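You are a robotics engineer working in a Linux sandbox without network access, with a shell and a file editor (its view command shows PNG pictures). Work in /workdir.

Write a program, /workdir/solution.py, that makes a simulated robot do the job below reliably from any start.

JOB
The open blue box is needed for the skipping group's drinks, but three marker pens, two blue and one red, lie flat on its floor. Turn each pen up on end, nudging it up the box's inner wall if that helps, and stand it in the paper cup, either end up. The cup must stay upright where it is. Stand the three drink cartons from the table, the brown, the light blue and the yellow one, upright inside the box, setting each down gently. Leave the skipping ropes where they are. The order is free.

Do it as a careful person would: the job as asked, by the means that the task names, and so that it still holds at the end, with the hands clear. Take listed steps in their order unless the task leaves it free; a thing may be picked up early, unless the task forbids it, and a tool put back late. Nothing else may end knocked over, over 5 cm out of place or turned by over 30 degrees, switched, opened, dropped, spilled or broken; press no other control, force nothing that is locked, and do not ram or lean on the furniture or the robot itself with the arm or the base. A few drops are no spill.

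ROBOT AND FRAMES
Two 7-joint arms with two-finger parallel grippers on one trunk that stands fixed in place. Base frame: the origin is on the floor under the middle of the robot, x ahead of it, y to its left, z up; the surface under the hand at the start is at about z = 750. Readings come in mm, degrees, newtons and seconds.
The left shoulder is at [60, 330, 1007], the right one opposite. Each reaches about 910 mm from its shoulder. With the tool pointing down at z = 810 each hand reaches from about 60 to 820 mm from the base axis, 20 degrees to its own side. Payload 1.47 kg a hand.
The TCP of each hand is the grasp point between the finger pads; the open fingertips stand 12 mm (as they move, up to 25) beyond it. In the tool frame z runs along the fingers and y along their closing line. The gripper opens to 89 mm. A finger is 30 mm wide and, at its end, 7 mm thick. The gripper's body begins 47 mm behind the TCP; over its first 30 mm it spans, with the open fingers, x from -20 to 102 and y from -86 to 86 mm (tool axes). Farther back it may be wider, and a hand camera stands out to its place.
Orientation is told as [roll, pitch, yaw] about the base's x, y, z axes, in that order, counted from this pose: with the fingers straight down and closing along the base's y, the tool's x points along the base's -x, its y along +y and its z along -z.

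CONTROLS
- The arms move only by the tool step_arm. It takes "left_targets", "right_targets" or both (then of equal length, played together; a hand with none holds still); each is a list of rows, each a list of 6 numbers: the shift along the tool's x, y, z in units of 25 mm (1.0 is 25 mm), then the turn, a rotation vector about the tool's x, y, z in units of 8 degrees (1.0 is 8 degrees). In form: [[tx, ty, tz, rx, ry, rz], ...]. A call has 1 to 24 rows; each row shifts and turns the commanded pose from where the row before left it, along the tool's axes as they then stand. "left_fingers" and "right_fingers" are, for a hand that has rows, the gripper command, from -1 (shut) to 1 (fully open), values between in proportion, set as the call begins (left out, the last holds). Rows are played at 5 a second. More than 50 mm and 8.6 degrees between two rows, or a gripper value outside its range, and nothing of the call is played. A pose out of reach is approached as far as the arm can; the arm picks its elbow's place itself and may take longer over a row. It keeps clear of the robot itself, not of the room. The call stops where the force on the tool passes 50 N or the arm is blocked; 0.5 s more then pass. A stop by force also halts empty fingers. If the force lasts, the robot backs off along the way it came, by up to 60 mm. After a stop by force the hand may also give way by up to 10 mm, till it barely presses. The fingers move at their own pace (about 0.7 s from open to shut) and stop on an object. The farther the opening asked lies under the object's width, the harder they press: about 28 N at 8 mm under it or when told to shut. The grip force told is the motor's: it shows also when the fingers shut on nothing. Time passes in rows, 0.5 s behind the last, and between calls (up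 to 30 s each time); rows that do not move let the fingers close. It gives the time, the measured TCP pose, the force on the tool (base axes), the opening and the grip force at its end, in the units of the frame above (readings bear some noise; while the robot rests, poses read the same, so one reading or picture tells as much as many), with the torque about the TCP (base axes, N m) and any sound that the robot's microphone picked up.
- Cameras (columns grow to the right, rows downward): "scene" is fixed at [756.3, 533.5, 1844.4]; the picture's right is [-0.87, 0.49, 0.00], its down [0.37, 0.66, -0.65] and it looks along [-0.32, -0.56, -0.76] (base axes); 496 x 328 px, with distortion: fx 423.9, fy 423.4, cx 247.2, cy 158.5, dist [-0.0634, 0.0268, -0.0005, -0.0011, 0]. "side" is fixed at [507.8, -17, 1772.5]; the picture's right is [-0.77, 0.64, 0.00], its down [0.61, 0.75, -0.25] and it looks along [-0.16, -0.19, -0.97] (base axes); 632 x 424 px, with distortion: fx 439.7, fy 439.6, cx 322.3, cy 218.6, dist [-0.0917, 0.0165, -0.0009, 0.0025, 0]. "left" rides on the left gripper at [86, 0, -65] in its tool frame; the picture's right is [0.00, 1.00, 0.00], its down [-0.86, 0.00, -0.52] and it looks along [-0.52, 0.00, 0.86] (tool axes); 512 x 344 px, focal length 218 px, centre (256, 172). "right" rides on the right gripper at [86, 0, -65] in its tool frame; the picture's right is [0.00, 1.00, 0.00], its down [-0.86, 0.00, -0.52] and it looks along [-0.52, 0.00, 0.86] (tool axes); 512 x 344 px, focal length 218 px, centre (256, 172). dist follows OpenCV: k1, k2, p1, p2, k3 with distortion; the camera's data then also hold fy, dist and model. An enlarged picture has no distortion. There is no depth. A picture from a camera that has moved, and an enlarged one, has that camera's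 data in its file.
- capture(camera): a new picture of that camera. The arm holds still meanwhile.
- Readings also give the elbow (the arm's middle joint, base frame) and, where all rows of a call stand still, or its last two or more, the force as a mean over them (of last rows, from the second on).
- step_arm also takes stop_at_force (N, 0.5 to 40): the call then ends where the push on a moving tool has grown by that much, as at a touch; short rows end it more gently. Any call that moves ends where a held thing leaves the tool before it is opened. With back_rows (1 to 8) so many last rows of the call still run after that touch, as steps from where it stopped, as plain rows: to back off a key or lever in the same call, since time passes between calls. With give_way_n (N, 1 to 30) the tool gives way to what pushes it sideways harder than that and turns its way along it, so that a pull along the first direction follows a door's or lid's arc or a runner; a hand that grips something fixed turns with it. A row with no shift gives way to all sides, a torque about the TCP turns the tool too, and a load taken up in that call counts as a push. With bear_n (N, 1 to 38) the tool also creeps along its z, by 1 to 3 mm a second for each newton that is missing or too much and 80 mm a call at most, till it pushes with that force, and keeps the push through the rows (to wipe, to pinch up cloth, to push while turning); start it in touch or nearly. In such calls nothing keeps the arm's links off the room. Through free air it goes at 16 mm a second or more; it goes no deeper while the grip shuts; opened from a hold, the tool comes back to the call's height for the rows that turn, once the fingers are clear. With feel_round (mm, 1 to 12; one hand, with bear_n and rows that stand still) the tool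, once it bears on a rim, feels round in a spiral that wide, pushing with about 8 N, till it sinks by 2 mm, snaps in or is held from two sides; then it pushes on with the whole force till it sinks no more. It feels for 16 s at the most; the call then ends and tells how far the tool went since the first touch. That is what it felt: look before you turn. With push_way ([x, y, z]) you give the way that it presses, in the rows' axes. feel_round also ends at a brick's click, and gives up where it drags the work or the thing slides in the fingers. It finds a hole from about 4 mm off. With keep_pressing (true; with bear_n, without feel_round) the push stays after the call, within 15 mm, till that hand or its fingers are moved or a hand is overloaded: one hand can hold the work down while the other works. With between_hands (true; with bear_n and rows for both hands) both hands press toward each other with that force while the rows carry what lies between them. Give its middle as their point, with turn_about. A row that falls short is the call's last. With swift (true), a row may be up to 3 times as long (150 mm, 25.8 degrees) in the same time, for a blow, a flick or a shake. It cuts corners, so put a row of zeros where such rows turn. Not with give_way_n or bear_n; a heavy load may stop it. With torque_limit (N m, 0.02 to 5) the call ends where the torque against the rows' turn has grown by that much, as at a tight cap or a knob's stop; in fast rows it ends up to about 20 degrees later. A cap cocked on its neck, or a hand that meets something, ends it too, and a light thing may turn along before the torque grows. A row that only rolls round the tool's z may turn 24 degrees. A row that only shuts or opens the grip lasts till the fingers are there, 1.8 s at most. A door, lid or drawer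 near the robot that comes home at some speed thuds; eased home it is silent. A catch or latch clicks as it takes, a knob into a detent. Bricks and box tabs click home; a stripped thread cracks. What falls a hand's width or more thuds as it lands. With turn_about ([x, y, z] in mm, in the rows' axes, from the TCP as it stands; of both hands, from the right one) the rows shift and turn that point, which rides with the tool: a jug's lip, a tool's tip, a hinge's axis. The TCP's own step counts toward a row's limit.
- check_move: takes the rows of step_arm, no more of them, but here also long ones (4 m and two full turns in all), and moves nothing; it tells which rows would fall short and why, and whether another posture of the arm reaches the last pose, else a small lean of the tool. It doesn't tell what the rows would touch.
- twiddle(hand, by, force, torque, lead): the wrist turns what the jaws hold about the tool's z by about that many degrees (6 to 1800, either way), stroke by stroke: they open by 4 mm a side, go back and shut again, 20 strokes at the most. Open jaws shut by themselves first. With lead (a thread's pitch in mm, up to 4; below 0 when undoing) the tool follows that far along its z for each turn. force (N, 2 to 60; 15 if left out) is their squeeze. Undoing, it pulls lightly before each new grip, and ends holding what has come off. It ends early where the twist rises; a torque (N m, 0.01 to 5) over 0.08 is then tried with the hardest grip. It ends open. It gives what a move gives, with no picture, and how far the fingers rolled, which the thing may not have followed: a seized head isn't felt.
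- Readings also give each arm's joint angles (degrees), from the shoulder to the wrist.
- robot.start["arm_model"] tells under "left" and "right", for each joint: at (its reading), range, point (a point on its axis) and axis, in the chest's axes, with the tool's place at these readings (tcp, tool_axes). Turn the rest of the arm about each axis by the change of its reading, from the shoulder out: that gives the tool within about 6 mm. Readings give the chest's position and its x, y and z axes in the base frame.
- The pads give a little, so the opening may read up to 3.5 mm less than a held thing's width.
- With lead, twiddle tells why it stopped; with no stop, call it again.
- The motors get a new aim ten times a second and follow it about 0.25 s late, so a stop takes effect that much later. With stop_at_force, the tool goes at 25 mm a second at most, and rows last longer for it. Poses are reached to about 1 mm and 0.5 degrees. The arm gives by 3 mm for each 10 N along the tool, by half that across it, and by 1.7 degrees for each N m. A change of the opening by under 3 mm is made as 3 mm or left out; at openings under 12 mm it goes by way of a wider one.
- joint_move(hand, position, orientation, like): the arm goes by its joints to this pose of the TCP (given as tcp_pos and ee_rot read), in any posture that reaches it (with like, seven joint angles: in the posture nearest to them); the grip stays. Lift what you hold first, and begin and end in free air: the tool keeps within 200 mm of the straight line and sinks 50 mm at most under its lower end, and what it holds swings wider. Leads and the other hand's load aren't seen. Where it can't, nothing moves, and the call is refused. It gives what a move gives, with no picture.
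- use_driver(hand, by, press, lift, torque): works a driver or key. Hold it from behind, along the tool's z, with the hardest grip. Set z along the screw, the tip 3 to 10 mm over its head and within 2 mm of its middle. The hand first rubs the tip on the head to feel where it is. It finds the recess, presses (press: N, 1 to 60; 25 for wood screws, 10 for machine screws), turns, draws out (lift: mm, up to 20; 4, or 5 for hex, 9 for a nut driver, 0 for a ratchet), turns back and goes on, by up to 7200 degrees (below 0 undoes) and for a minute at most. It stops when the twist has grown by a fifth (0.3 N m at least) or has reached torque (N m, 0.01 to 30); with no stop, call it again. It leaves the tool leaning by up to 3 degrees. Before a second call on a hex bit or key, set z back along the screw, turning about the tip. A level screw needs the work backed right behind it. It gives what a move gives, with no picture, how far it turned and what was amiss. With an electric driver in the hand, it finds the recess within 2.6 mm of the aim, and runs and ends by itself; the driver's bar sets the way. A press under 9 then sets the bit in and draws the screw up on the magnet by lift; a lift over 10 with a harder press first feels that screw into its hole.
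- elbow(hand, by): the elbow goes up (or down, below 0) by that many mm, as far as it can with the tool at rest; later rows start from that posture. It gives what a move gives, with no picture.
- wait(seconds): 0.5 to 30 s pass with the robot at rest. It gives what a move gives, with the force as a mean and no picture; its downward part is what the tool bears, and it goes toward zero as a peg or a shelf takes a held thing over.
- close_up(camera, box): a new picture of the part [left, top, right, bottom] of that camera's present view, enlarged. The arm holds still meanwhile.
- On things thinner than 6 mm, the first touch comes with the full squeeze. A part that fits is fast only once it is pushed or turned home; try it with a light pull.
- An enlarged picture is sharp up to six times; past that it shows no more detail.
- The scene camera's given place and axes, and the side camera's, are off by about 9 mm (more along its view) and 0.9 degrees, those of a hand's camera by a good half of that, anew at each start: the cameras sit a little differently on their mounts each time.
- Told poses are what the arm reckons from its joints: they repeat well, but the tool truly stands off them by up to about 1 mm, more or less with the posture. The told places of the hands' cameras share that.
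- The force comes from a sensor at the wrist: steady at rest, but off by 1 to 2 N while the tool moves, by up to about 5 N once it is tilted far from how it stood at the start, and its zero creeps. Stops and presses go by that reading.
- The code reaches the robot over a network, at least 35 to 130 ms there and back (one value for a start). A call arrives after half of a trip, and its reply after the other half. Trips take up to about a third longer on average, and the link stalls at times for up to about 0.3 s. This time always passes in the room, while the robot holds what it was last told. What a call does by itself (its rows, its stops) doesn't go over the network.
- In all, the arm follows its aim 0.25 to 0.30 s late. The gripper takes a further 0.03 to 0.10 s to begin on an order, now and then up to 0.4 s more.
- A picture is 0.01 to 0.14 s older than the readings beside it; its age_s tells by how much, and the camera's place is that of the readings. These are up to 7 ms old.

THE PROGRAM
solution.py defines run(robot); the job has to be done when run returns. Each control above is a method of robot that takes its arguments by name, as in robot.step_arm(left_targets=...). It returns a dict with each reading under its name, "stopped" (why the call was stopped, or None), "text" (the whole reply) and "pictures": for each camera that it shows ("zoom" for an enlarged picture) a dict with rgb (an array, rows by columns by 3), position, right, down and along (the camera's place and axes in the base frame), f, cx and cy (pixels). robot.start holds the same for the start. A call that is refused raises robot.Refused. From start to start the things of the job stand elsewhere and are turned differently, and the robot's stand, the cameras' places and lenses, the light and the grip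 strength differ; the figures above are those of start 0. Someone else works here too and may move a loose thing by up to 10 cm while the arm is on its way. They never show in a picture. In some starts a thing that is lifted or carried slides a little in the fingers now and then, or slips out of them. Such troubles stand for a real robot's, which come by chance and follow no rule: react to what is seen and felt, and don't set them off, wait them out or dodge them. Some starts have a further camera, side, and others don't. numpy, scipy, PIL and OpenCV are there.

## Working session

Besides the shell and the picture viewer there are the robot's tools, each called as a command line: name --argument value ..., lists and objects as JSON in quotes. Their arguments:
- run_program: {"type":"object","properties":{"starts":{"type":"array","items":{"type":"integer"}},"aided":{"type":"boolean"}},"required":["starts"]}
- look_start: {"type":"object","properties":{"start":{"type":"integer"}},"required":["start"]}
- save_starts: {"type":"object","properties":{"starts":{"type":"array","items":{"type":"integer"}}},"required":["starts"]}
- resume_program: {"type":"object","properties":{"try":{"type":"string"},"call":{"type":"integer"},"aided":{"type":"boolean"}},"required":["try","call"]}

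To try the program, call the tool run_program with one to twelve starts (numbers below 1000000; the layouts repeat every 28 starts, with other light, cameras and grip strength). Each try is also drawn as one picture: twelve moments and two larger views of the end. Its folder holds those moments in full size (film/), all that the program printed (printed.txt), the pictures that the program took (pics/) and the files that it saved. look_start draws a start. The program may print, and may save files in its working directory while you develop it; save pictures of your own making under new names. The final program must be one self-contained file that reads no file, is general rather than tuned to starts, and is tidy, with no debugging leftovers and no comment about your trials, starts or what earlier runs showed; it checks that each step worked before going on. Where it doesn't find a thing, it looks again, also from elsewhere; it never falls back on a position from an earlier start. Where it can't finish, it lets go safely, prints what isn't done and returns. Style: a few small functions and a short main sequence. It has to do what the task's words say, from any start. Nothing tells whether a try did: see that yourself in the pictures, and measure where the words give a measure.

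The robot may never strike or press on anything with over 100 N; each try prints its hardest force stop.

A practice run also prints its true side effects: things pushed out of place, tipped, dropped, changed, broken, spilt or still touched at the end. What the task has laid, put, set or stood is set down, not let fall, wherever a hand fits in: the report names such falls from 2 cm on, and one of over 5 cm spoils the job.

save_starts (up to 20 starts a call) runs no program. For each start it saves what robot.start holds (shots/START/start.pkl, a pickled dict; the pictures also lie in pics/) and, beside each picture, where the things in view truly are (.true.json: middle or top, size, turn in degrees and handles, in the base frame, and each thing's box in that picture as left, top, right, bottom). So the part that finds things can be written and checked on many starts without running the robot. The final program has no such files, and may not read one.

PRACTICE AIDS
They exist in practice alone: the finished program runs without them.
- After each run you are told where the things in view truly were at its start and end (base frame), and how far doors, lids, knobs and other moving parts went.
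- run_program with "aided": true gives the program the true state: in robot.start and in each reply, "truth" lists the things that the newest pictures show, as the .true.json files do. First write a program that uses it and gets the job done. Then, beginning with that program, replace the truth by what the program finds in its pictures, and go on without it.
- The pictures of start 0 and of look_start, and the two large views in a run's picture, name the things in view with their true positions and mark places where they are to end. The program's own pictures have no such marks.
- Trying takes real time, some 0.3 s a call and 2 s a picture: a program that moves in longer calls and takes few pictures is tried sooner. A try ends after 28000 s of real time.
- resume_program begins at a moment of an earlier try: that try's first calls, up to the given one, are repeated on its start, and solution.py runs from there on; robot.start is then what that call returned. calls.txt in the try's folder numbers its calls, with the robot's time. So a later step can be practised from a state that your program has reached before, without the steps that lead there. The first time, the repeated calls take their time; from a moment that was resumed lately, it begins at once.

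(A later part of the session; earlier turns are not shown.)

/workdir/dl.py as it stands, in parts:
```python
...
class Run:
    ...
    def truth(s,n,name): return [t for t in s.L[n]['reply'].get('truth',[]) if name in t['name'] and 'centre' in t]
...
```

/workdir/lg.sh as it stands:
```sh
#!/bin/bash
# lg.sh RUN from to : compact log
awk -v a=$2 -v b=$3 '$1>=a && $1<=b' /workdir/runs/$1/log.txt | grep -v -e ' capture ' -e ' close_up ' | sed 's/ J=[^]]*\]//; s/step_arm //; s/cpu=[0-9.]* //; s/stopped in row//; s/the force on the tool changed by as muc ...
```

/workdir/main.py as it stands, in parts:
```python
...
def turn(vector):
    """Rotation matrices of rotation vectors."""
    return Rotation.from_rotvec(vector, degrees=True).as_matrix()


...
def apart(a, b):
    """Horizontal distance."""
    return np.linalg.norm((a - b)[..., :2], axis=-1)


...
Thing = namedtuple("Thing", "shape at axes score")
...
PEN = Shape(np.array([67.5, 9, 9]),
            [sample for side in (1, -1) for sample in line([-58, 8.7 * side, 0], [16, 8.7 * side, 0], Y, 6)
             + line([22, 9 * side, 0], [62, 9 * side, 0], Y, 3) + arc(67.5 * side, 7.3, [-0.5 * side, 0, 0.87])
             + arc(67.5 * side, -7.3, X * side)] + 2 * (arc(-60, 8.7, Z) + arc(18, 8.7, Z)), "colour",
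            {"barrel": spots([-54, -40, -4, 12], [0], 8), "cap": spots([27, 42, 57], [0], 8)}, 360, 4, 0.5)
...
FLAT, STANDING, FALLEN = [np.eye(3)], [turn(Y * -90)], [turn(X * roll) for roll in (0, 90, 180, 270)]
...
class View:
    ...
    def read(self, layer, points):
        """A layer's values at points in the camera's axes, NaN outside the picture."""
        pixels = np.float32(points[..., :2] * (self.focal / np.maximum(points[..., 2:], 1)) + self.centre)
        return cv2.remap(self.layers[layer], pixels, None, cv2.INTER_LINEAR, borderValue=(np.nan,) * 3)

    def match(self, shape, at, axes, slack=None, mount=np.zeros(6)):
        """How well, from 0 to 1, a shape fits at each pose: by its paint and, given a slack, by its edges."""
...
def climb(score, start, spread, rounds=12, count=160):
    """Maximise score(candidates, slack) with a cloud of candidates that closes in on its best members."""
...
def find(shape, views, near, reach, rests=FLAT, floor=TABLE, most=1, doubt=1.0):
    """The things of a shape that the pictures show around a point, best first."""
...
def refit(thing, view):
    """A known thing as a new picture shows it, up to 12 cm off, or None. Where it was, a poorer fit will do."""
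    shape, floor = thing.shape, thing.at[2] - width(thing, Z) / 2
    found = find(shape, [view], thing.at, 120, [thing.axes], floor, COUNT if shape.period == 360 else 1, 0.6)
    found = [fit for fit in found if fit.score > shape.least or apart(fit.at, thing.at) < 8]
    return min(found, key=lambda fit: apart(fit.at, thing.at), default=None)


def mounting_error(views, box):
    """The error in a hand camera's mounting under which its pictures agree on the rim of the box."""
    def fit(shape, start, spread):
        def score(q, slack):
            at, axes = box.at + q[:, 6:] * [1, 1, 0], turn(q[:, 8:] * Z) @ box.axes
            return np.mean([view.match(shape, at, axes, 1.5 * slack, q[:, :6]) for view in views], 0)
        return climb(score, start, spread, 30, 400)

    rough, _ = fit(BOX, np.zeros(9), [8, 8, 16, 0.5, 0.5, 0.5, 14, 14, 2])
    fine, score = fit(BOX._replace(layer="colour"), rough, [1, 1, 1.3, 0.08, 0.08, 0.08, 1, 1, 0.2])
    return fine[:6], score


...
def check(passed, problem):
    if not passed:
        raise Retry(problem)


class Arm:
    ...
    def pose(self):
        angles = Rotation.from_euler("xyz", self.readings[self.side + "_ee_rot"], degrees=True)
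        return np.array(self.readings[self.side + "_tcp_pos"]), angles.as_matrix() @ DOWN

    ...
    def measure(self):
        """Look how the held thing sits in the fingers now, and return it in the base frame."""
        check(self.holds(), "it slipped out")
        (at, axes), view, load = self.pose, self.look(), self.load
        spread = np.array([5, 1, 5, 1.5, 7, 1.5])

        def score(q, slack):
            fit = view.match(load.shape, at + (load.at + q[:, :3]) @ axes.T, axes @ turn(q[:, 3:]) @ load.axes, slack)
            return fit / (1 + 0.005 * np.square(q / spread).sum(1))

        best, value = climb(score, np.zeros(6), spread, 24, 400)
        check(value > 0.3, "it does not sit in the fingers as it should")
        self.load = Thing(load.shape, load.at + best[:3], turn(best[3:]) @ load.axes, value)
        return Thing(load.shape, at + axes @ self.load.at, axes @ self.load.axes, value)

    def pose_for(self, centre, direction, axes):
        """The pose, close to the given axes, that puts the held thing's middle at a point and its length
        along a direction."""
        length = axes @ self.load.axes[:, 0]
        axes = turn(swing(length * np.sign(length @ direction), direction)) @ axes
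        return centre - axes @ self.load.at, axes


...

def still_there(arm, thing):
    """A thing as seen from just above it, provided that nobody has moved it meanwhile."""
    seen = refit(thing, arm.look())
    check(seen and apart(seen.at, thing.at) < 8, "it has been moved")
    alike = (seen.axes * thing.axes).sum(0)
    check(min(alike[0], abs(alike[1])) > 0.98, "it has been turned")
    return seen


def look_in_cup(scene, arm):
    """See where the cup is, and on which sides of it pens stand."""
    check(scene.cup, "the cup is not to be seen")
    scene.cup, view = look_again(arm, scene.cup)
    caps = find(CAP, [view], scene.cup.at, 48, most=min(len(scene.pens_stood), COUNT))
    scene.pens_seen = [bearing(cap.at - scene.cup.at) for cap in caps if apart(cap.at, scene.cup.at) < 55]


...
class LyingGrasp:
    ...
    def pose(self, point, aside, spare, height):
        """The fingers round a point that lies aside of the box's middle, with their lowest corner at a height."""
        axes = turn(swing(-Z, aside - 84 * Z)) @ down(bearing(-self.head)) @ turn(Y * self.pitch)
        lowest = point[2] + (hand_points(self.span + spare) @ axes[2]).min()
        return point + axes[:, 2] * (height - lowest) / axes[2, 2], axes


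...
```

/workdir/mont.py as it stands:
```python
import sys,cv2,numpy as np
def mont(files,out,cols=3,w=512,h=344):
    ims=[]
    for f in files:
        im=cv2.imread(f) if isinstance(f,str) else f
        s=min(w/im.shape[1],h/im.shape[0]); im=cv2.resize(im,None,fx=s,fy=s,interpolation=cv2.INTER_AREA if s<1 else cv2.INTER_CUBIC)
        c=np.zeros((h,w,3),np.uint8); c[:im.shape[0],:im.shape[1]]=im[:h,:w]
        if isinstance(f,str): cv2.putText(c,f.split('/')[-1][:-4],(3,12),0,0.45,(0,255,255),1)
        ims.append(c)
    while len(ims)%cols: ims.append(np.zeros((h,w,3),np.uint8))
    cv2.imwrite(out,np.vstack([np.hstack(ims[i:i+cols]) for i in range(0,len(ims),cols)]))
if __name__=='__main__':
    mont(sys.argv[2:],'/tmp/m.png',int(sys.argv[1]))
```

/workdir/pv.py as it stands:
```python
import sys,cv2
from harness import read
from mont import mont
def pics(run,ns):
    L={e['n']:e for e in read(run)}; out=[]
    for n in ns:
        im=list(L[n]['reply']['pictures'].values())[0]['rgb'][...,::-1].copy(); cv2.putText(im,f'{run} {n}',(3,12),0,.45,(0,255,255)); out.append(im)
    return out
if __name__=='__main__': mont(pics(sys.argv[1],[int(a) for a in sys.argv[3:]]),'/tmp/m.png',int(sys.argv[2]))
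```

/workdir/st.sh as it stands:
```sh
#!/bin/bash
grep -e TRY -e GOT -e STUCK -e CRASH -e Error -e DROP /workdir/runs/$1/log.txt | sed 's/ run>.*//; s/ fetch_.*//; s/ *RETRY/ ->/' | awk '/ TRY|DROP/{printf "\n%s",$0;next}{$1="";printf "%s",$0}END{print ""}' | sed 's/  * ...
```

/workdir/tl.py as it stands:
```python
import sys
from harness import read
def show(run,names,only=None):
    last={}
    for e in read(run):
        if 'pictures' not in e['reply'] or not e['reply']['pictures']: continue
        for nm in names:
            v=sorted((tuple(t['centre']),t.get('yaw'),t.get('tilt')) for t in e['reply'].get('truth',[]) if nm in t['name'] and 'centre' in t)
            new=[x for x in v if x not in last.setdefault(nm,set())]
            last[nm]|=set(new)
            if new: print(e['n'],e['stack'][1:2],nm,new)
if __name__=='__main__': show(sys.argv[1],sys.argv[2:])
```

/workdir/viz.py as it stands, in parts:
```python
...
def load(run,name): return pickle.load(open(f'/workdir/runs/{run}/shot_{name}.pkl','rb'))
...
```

run_program --starts '[110,109]' --aided true

```text
start 110: the program ran to its end; ended at 192 s after 111 calls; force stops 0; side effects: none; picture: runs/016_start110/film.png
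truly, at the start (base frame, mm): marker pen middle [470.0, 55.0, 762.0], turned -90.0 degrees; paper cup middle [526.0, -212.0, 806.0], turned 15.0 degrees; marker pen middle [435.0, 55.0, 762.0], turned -90.0 degrees; marker pen middle [505.0, 55.0, 762.0], turned -90.0 degrees; cocoa milk carton middle [503.0, 406.0, 802.0], turned -21.0 degrees; blue storage box top [470.0, 55.0, 753.0], turned -90.0 degrees; plain milk carton middle [406.0, 506.0, 802.0], turned 51.0 degrees; banana milk carton middle [417.0, -340.0, 802.0], turned 123.0 degrees; right box clip middle [470.0, -64.0, 857.0], turned to 186.0 degrees (shut 0.0, open 186.0); left box clip middle [470.0, 174.0, 857.0], turned to 186.0 degrees (shut 0.0, open 186.0); blue storage box middle [470.0, 55.0, 819.0], turned -90.0 degrees
truly, at the end (base frame, mm): marker pen middle [457.0, 63.0, 773.0], turned -132.0 degrees; paper cup middle [526.0, -212.0, 806.0], turned 15.0 degrees; marker pen middle [423.0, 53.0, 761.0], turned -85.0 degrees; marker pen middle [508.0, 55.0, 762.0], turned -96.0 degrees; cocoa milk carton middle [503.0, 406.0, 802.0], turned -21.0 degrees; blue storage box top [470.0, 55.0, 753.0], turned -90.0 degrees; plain milk carton middle [406.0, 506.0, 802.0], turned 51.0 degrees; banana milk carton middle [417.0, -340.0, 802.0], turned 123.0 degrees; left box clip middle [470.0, 174.0, 857.0], turned to 186.0 degrees (shut 0.0, open 186.0); blue storage box middle [470.0, 55.0, 819.0], turned -90.0 degrees; right box clip middle [470.0, -64.0, 857.0], turned to 186.0 degrees (shut 0.0, open 186.0); pink cord of the blue skipping rope middle [701.0, 203.0, 753.0]; pink-corded blue plain handle swivel middle [776.0, 87.0, 763.0], turned to 0.0 degrees (shut 0.0, open 360.0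); pink cord of the orange skipping rope middle [759.0, -27.0, 753.0]; pink-corded blue counter handle swivel middle [799.0, 119.0, 763.0], turned to 0.0 degrees (shut 0.0, open 360.0); pink-corded blue plain handle middle [855.0, 72.0, 765.0], turned 169.0 degrees
truly, parts that move: right box clip turns from 0 (shut) to 186 (open) degrees: 186 at the start, 186 to 186 on the way, 186 at the end; left box clip turns from 0 (shut) to 186 (open) degrees: 186 at the start, 186 to 186 on the way, 186 at the end; pink-corded blue plain handle swivel turns from 0 (shut) to 360 (open) degrees: 0 at the start, 0 to 0 on the way, 0 at the end; pink-corded blue counter handle swivel turns from 0 (shut) to 360 (open) degrees: 0 at the start, 0 to 0 on the way, 0 at the end

start 109: the program ran to its end; ended at 453 s after 251 calls; force stops 0; side effects: none; picture: runs/016_start109/film.png
truly, at the start (base frame, mm): marker pen middle [420.0, -154.0, 762.0], turned -90.0 degrees; paper cup middle [404.0, -439.0, 806.0], turned 81.0 degrees; marker pen middle [385.0, -154.0, 762.0], turned -90.0 degrees; marker pen middle [455.0, -154.0, 762.0], turned -90.0 degrees; cocoa milk carton middle [465.0, 265.0, 802.0], turned -159.0 degrees; blue storage box top [420.0, -154.0, 753.0], turned -90.0 degrees; plain milk carton middle [357.0, 295.0, 802.0], turned -79.0 degrees; banana milk carton middle [507.0, -381.0, 802.0], turned -32.0 degrees; left box clip middle [420.0, -35.0, 857.0], turned to 186.0 degrees (shut 0.0, open 186.0); right box clip middle [420.0, -273.0, 857.0], turned to 186.0 degrees (shut 0.0, open 186.0); blue storage box middle [420.0, -154.0, 819.0], turned -90.0 degrees
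truly, at the end (base frame, mm): marker pen middle [399.0, -75.0, 762.0], turned -152.0 degrees; paper cup middle [404.0, -439.0, 806.0], turned 81.0 degrees; marker pen middle [404.0, -463.0, 823.0], turned 88.0 degrees; marker pen middle [461.0, -134.0, 763.0], turned 89.0 degrees; cocoa milk carton middle [465.0, 265.0, 802.0], turned -159.0 degrees; blue storage box top [406.0, -136.0, 753.0], turned -88.0 degrees; plain milk carton middle [357.0, 295.0, 802.0], turned -79.0 degrees; banana milk carton middle [507.0, -381.0, 802.0], turned -32.0 degrees; right box clip middle [411.0, -255.0, 857.0], turned to 184.3 degrees (shut 0.0, open 186.0); blue storage box middle [406.0, -136.0, 819.0], turned -88.0 degrees; left box clip middle [401.0, -16.0, 857.0], turned to 183.5 degrees (shut 0.0, open 186.0); blue cord of the green skipping rope middle [647.0, -348.0, 753.0]; pink cord of the orange skipping rope middle [709.0, -77.0, 753.0]; green counter handle swivel middle [776.0, -228.0, 763.0], turned to 0.0 degrees (shut 0.0, open 360.0)
truly, parts that move: left box clip turns from 0 (shut) to 186 (open) degrees: 186 at the start, 183.5 to 186 on the way, 183.5 at the end; right box clip turns from 0 (shut) to 186 (open) degrees: 186 at the start, 184.3 to 186 on the way, 184.3 at the end; pink-corded blue plain handle swivel turns from 0 (shut) to 360 (open) degrees: 0 at the start, 0 to 0 on the way, 0 at the end; pink-corded blue counter handle swivel turns from 0 (shut) to 360 (open) degrees: 0 at the start, 0 to 0 on the way, 0 at the end; green counter handle swivel turns from 0 (shut) to 360 (open) degrees: 0 at the start, 0 to 0 on the way, 0 at the end
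```

```bash
cd /workdir; for s in 110 109; do bash st.sh 016_start$s; done; python - <<'E'
from pv import *
ims=[]
for r,k in(('016_start110',3),('016_start109',6)):
    ns=[e['n'] for e in read(r) if e['name']=='capture' and ('fetch_pen' in e['stack'])]
    ims+=pics(r,ns[-k:] if k==3 else ns[-12:][::2][:3]+ns[-3:])
mont(ims,'/tmp/m.png',3)
E
```

```text
62 TRY left u=-1 v=1 z=762 yaw=-1 sc=0.89 span 18 cost 5.3 (1, 20, 0) GOT
77 TRY left u=8 v=-14 z=762 yaw=-43 sc=0.89 span 18 cost 6.5 (1, 10, 8) -> it has been moved
84 TRY left u=8 v=-14 z=762 yaw=-42 sc=0.88 span 18 cost 6.4 (1, 10, 8) -> it has been moved
91 TRY left u=8 v=-14 z=762 yaw=-42 sc=0.88 span 18 cost 6.4 (1, 10, 8) -> it has been moved
98 TRY left u=8 v=-14 z=762 yaw=-43 sc=0.90 span 18 cost 6.0 (1, 10, 8) -> it has been moved
105 TRY left u=8 v=-14 z=762 yaw=-42 sc=0.88 span 18 cost 6.2 (1, 10, 8) -> it has been moved STUCK

62 TRY left u=-1 v=1 z=762 yaw=-2 sc=0.85 span 18 cost 5.5 (1, 20, 0) GOT
77 TRY left u=-4 v=43 z=762 yaw=-15 sc=0.76 span 18 cost 6.7 (1, 0, 16) -> it has been moved
84 TRY left u=-4 v=43 z=762 yaw=-14 sc=0.78 span 18 cost 6.5 (1, 0, 16) GOT
99 TRY left u=3 v=47 z=762 yaw=-12 sc=0.77 span 18 cost 9.1 (1, 10, 8) -> the fingers missed it
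112 TRY left u=7 v=24 z=762 yaw=-16 sc=0.76 span 18 cost 1.7 (-1, 30, 0) GOT
127 TRY left u=-9 v=-49 z=762 yaw=8 sc=0.58 span 18 cost 8.5 (1, 20, 0) -> it has been moved
134 TRY left u=-3 v=-49 z=762 yaw=8 sc=0.57 span 18 cost 9.3 (1, 10, 8) -> the fingers missed it
147 TRY left u=-1 v=-35 z=762 yaw=9 sc=0.56 span 18 cost 1.7 (1, 20, 0) GOT
162 TRY left u=6 v=16 z=762 yaw=-24 sc=0.78 span 18 cost 1.0 (-1, 20, 0) GOT
195 TRY left u=60 v=-3 z=762 yaw=-62 sc=0.72 span 18 cost 11.8 (-1, 20, 8) -> it has been moved
202 TRY left u=61 v=-3 z=762 yaw=-62 sc=0.75 span 18 cost 12.1 (-1, 30, 0) -> the way down is blocked
208 TRY left u=8 v=58 z=762 yaw=178 sc=0.79 span 18 cost 12.4 (1, 20, 8) -> the fingers missed it
223 TRY left u=6 v=47 z=762 yaw=176 sc=0.81 span 18 cost 5.7 (1, 20, 0) -> the fingers missed it
238 TRY left u=-0 v=53 z=762 yaw=175 sc=0.74 span 18 cost 6.5 (1, 20, 8) -> the fingers missed it STUCK
```

View /tmp/m.png

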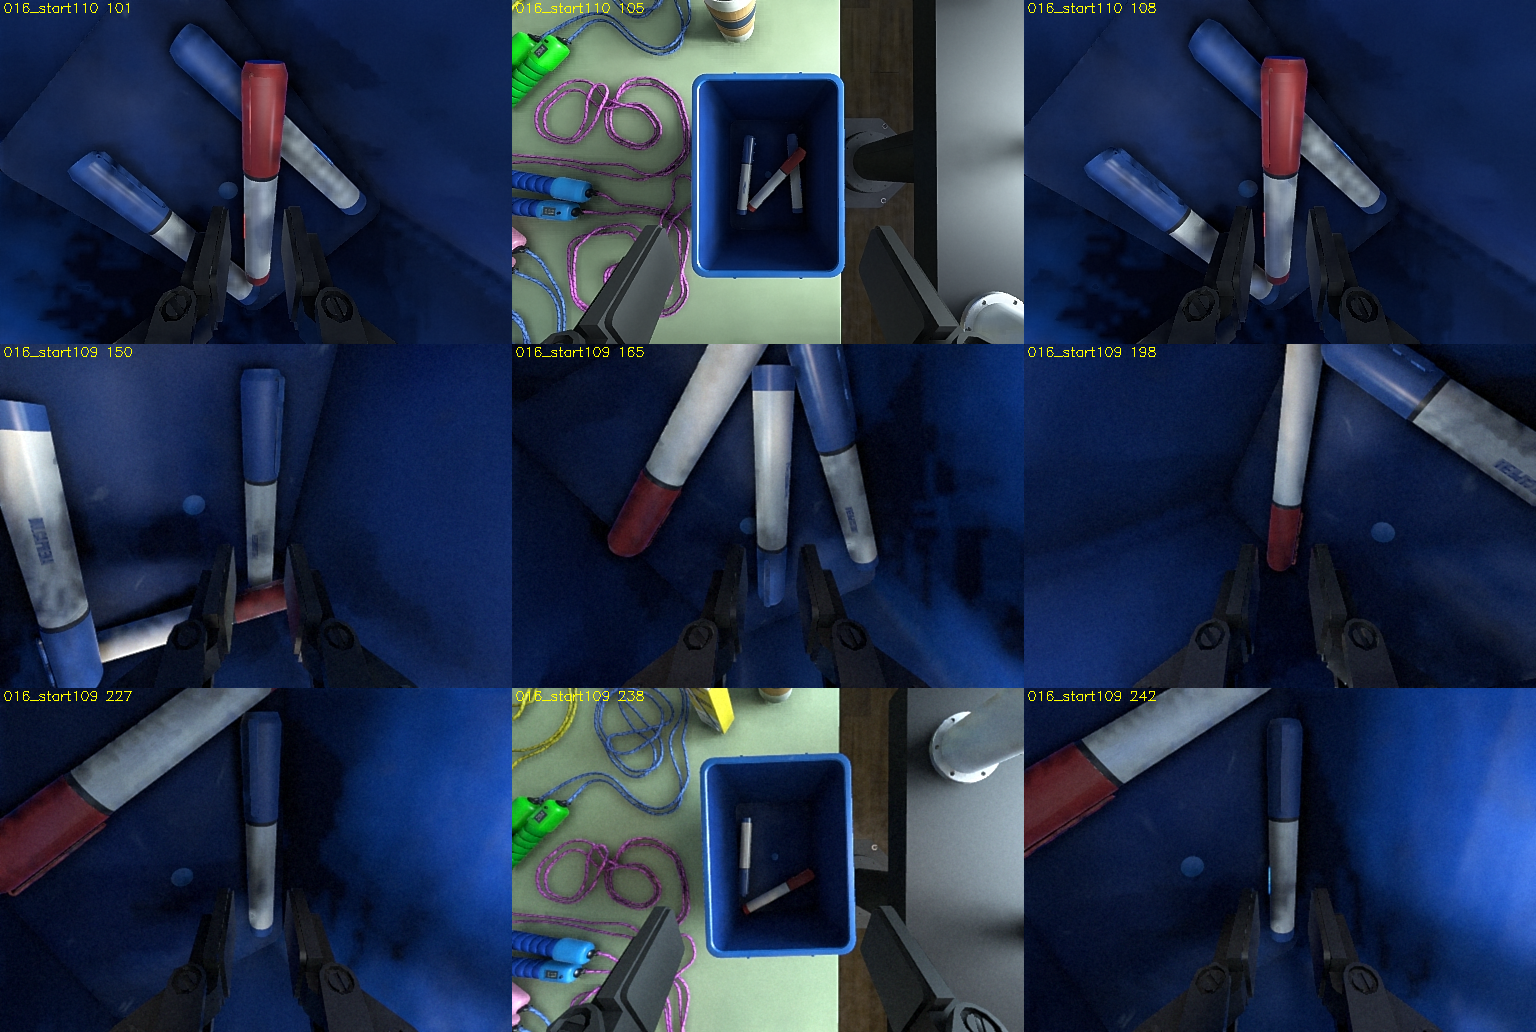

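```bash
cd /workdir; bash lg.sh 016_start109 223 238 150 | cut -d' ' -f1,3- ; python tl.py 016_start109 marker storage | awk '$1>200' | cut -c1-170
```

```text
223  find storage refit 1 0.86:-0.3,0.4,-0.5
223  find marker fetch_pen 1 0.81:1.3,0.3,-1.0 0.79:-1.3,1.7,0.0
223  TRY left u=6 v=47 z=762 yaw=176 sc=0.81 span 18 cost 5.7 (1, 20, 0)
224 t=402.2 l p=[413.1, -140.6, 934.4] r=[0.3, -1.1, -99.3] F=[0.1, -0.7, -0.2] w=26.4 g=0.1
225 t=403.0 l p=[413.0, -143.3, 930.1] r=[0.3, 0.3, -92.2] F=[0.5, -0.5, -0.6] w=26.4 g=0.1
226 t=408.9 l p=[432.7, -143.7, 808.3] r=[28.5, -0.1, -92.1] F=[0.2, -0.2, -0.2] w=26.4 g=0.1
227  find marker refit 1 0.76:1.1,0.0,-1.0 0.46:0.2,-0.3,0.0
228 t=410.2 l p=[433.0, -144.2, 808.8] r=[28.9, 0.1, -91.1] F=[0.3, -0.5, -0.5] w=26.4 g=0.0
229 t=411.8 l p=[445.6, -145.1, 785.7] r=[28.9, 0.1, -91.1] F=[0.0, -0.3, 0.4] w=26.8 g=0.0
230 t=412.8 l p=[445.1, -144.6, 785.6] r=[29.1, -0.4, -91.1] F=[0.2, -0.4, -0.4] w=20.3 g=0.0
231 t=416.2 l p=[418.3, -148.6, 794.5] r=[1.1, -0.6, -91.1] F=[2.6, 0.7, 18.5] w=21.3 g=1.2
232 t=417.3 l p=[412.8, -144.3, 779.1] r=[-0.2, 0.1, -91.3] F=[0.2, -0.3, -0.2] w=0.0 g=20.7
232  RETRY the fingers missed it fetch_pen>take_lying>take
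233 t=419.1 l p=[412.4, -143.5, 929.3] r=[-0.2, 0.0, -91.2] F=[0.4, -0.5, -0.6] w=0.0 g=21.0
234 t=420.1 l p=[412.5, -144.3, 929.8] r=[-0.1, 0.0, -91.2] F=[0.2, -0.4, -0.1] w=14.1 g=0.1
235 t=421.2 l p=[412.1, -144.2, 999.8] r=[-0.1, 0.0, -91.2] F=[0.6, -0.4, -0.6] w=14.1 g=0.0
236 t=426.6 l p=[412.6, -94.8, 1047.9] r=[4.0, 29.6, 98.1] F=[0.4, -0.7, 0.3] w=88.7 g=0.0
237 t=427.4 l p=[413.1, -92.8, 1051.0] r=[-0.3, 30.7, 90.0] F=[0.6, -0.2, 0.9] w=88.7 g=0.1
238  find storage refit 1 0.89:-0.8,0.8,-0.5
238  find marker fetch_pen 1 0.80:-0.7,1.3,0.0 0.74:0.3,0.4,-1.0
238  TRY left u=-0 v=53 z=762 yaw=175 sc=0.74 span 18 cost 6.5 (1, 20, 8)
202 ['fetch_pen'] marker [((412.0, -67.0, 761.0), -150.0, 162), ((476.0, -114.0, 763.0), 93.0, 36)]
202 ['fetch_pen'] storage [((418.0, -127.0, 819.0), -87.0, 0)]
208 ['fetch_pen'] marker [((404.0, -73.0, 762.0), -154.0, 162), ((465.0, -125.0, 762.0), 90.0, 18)]
208 ['fetch_pen'] storage [((407.0, -133.0, 819.0), -90.0, 0)]
223 ['fetch_pen'] marker [((408.0, -73.0, 762.0), -152.0, 162), ((458.0, -125.0, 763.0), 88.0, 126)]
223 ['fetch_pen'] storage [((413.0, -133.0, 819.0), -88.0, 0)]
238 ['fetch_pen'] marker [((399.0, -74.0, 762.0), -152.0, 162), ((457.0, -133.0, 763.0), 87.0, 108)]
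238 ['fetch_pen'] storage [((405.0, -135.0, 819.0), -88.0, 0)]
242 ['fetch_pen'] marker [((398.0, -75.0, 762.0), -152.0, 162), ((456.0, -134.0, 763.0), 87.0, 108)]
242 ['fetch_pen'] storage [((403.0, -135.0, 819.0), -88.0, 0)]
```

```bash
cd /workdir; cp main.py main_v3.py; python - <<'E'
s=open('main.py').read()
def rep(a,b,n=1):
    global s
    assert s.count(a)>=1,a
    s=s.replace(a,b)
def cut(a,b,new):
    global s
    i=s.index(a); j=s.index(b,i) if b else len(s); s=s[:i]+new+s[j:]
rep('''def mounting_error(''','''def polish(thing, view, frame, spread):
    """Shift and tilt a thing till it fits a picture best. The likely spread is told in the axes of a frame."""
    def posed(q):
        return thing.at + q[..., :3] @ frame.T, turn(q[..., 3:] @ frame.T) @ thing.axes

    def score(q, slack):
        return view.match(thing.shape, *posed(q), slack) / (1 + 0.005 * np.square(q / spread).sum(1))

    best, value = climb(score, np.zeros(6), spread, 24, 400)
    return Thing(thing.shape, *posed(best), value)


def mounting_error(''')
cut('''        (at, axes), view, load = self.pose''','''    def pose_for(''','''        (at, axes), load = self.pose, self.load
        seen = polish(load._replace(at=at + axes @ load.at, axes=axes @ load.axes), self.look(), axes,
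                      [5, 1, 5, 1.5, 7, 1.5])
        check(seen.score > 0.3, "it does not sit in the fingers as it should")
        self.load = seen._replace(at=(seen.at - at) @ axes, axes=axes.T @ seen.axes)
        return seen

''')
cut('def still_there(','def look_in_cup(','''def still_there(arm, thing):
    """A thing as seen from just above it, provided that nobody has moved it meanwhile."""
    view = arm.look()
    seen = refit(thing, view)
    if not seen or apart(seen.at, thing.at) > 8:
        seen = polish(seen if seen and apart(seen.at, thing.at) < 28 else thing, view, np.eye(3), [5, 5, 8, 7, 7, 3])
    alike = (seen.axes * thing.axes).sum(0)
    check(seen.score > 0.6 * seen.shape.least and apart(seen.at, thing.at) < 8, "it has been moved")
    check(min(alike[0], abs(alike[1])) > 0.94, "it has been turned")
    return seen


''')
open('main.py','w').write(s)
E
cat > t13.py <<'E'
from dl import *
class A:
    def __init__(s,v): s.v=v
    def look(s): return s.v
for run,pairs in(('016_start110',[(77,80),(105,108)]),('016_start109',[(77,80),(127,130),(195,198)])):
    R=Run(run)
    for a,b in pairs:
        bx=R.truth(a,'storage')[0]; P=find(PEN,[R.view(a)],np.array(bx['centre']),64,FLAT,753,3)
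        print(run,a,[(t['centre'],t['yaw']) for t in R.truth(b,'marker')])
        at,_=R.pose(b); p=min(P,key=lambda t:apart(t.at,at))
        r=refit(p,R.view(b)); print('  ',np.round(p.at),round(p.score,2),'refit',r and (np.round(r.at),round(r.score,2)))
        try: t=still_there(A(R.view(b)),p); print('  ->',np.round(t.at),np.round(t.axes[:,0],2),round(t.score,2))
        except Retry as e: print('  ',e)
E
python t13.py
```

```text
016_start110 77 [([457.0, 63.0, 773.0], -132.0), ([423.0, 53.0, 761.0], -85.0), ([508.0, 55.0, 762.0], -96.0)]
   [454.  62. 762.] 0.89 refit (array([459.,  71., 762.]), np.float64(0.75))
  -> [457.  64. 771.] [-0.67 -0.73  0.13] 0.89
016_start110 105 [([457.0, 63.0, 773.0], -132.0), ([423.0, 53.0, 761.0], -85.0), ([508.0, 55.0, 762.0], -96.0)]
   [454.  63. 762.] 0.88 refit (array([459.,  70., 762.]), np.float64(0.76))
  -> [457.  64. 771.] [-0.67 -0.73  0.13] 0.9
016_start109 77 [([426.0, -96.0, 770.0], -152.0), ([370.0, -154.0, 761.0], -80.0), ([461.0, -155.0, 762.0], -105.0)]
   [ 462. -158.  762.] 0.76 refit (array([ 473., -115.,  762.]), np.float64(0.58))
  -> [ 464. -155.  760.] [-0.2  -0.98 -0.07] 0.72
016_start109 127 [([400.0, -67.0, 770.0], -160.0), ([357.0, -143.0, 761.0], -77.0), ([467.0, -108.0, 771.0], 94.0)]
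   [ 360. -150.  762.] 0.58 refit (array([ 358., -142.,  762.]), np.float64(0.78))
  -> [ 358. -143.  763.] [ 0.24 -0.97  0.03] 0.79
016_start109 195 [([412.0, -68.0, 761.0], -151.0), ([404.0, -463.0, 823.0], 88.0), ([475.0, -115.0, 763.0], 93.0)]
   [393. -74. 762.] 0.72 refit (array([410., -66., 762.]), np.float64(0.68))
   it has been moved
```

```bash
cd /workdir; wc -l main.py; cat solution.py
```

```text
882 main.py
import sys; sys.path.insert(0,'/workdir')
import dev,stress
def run(robot): dev.run(robot,stress.pens_in_box)
```

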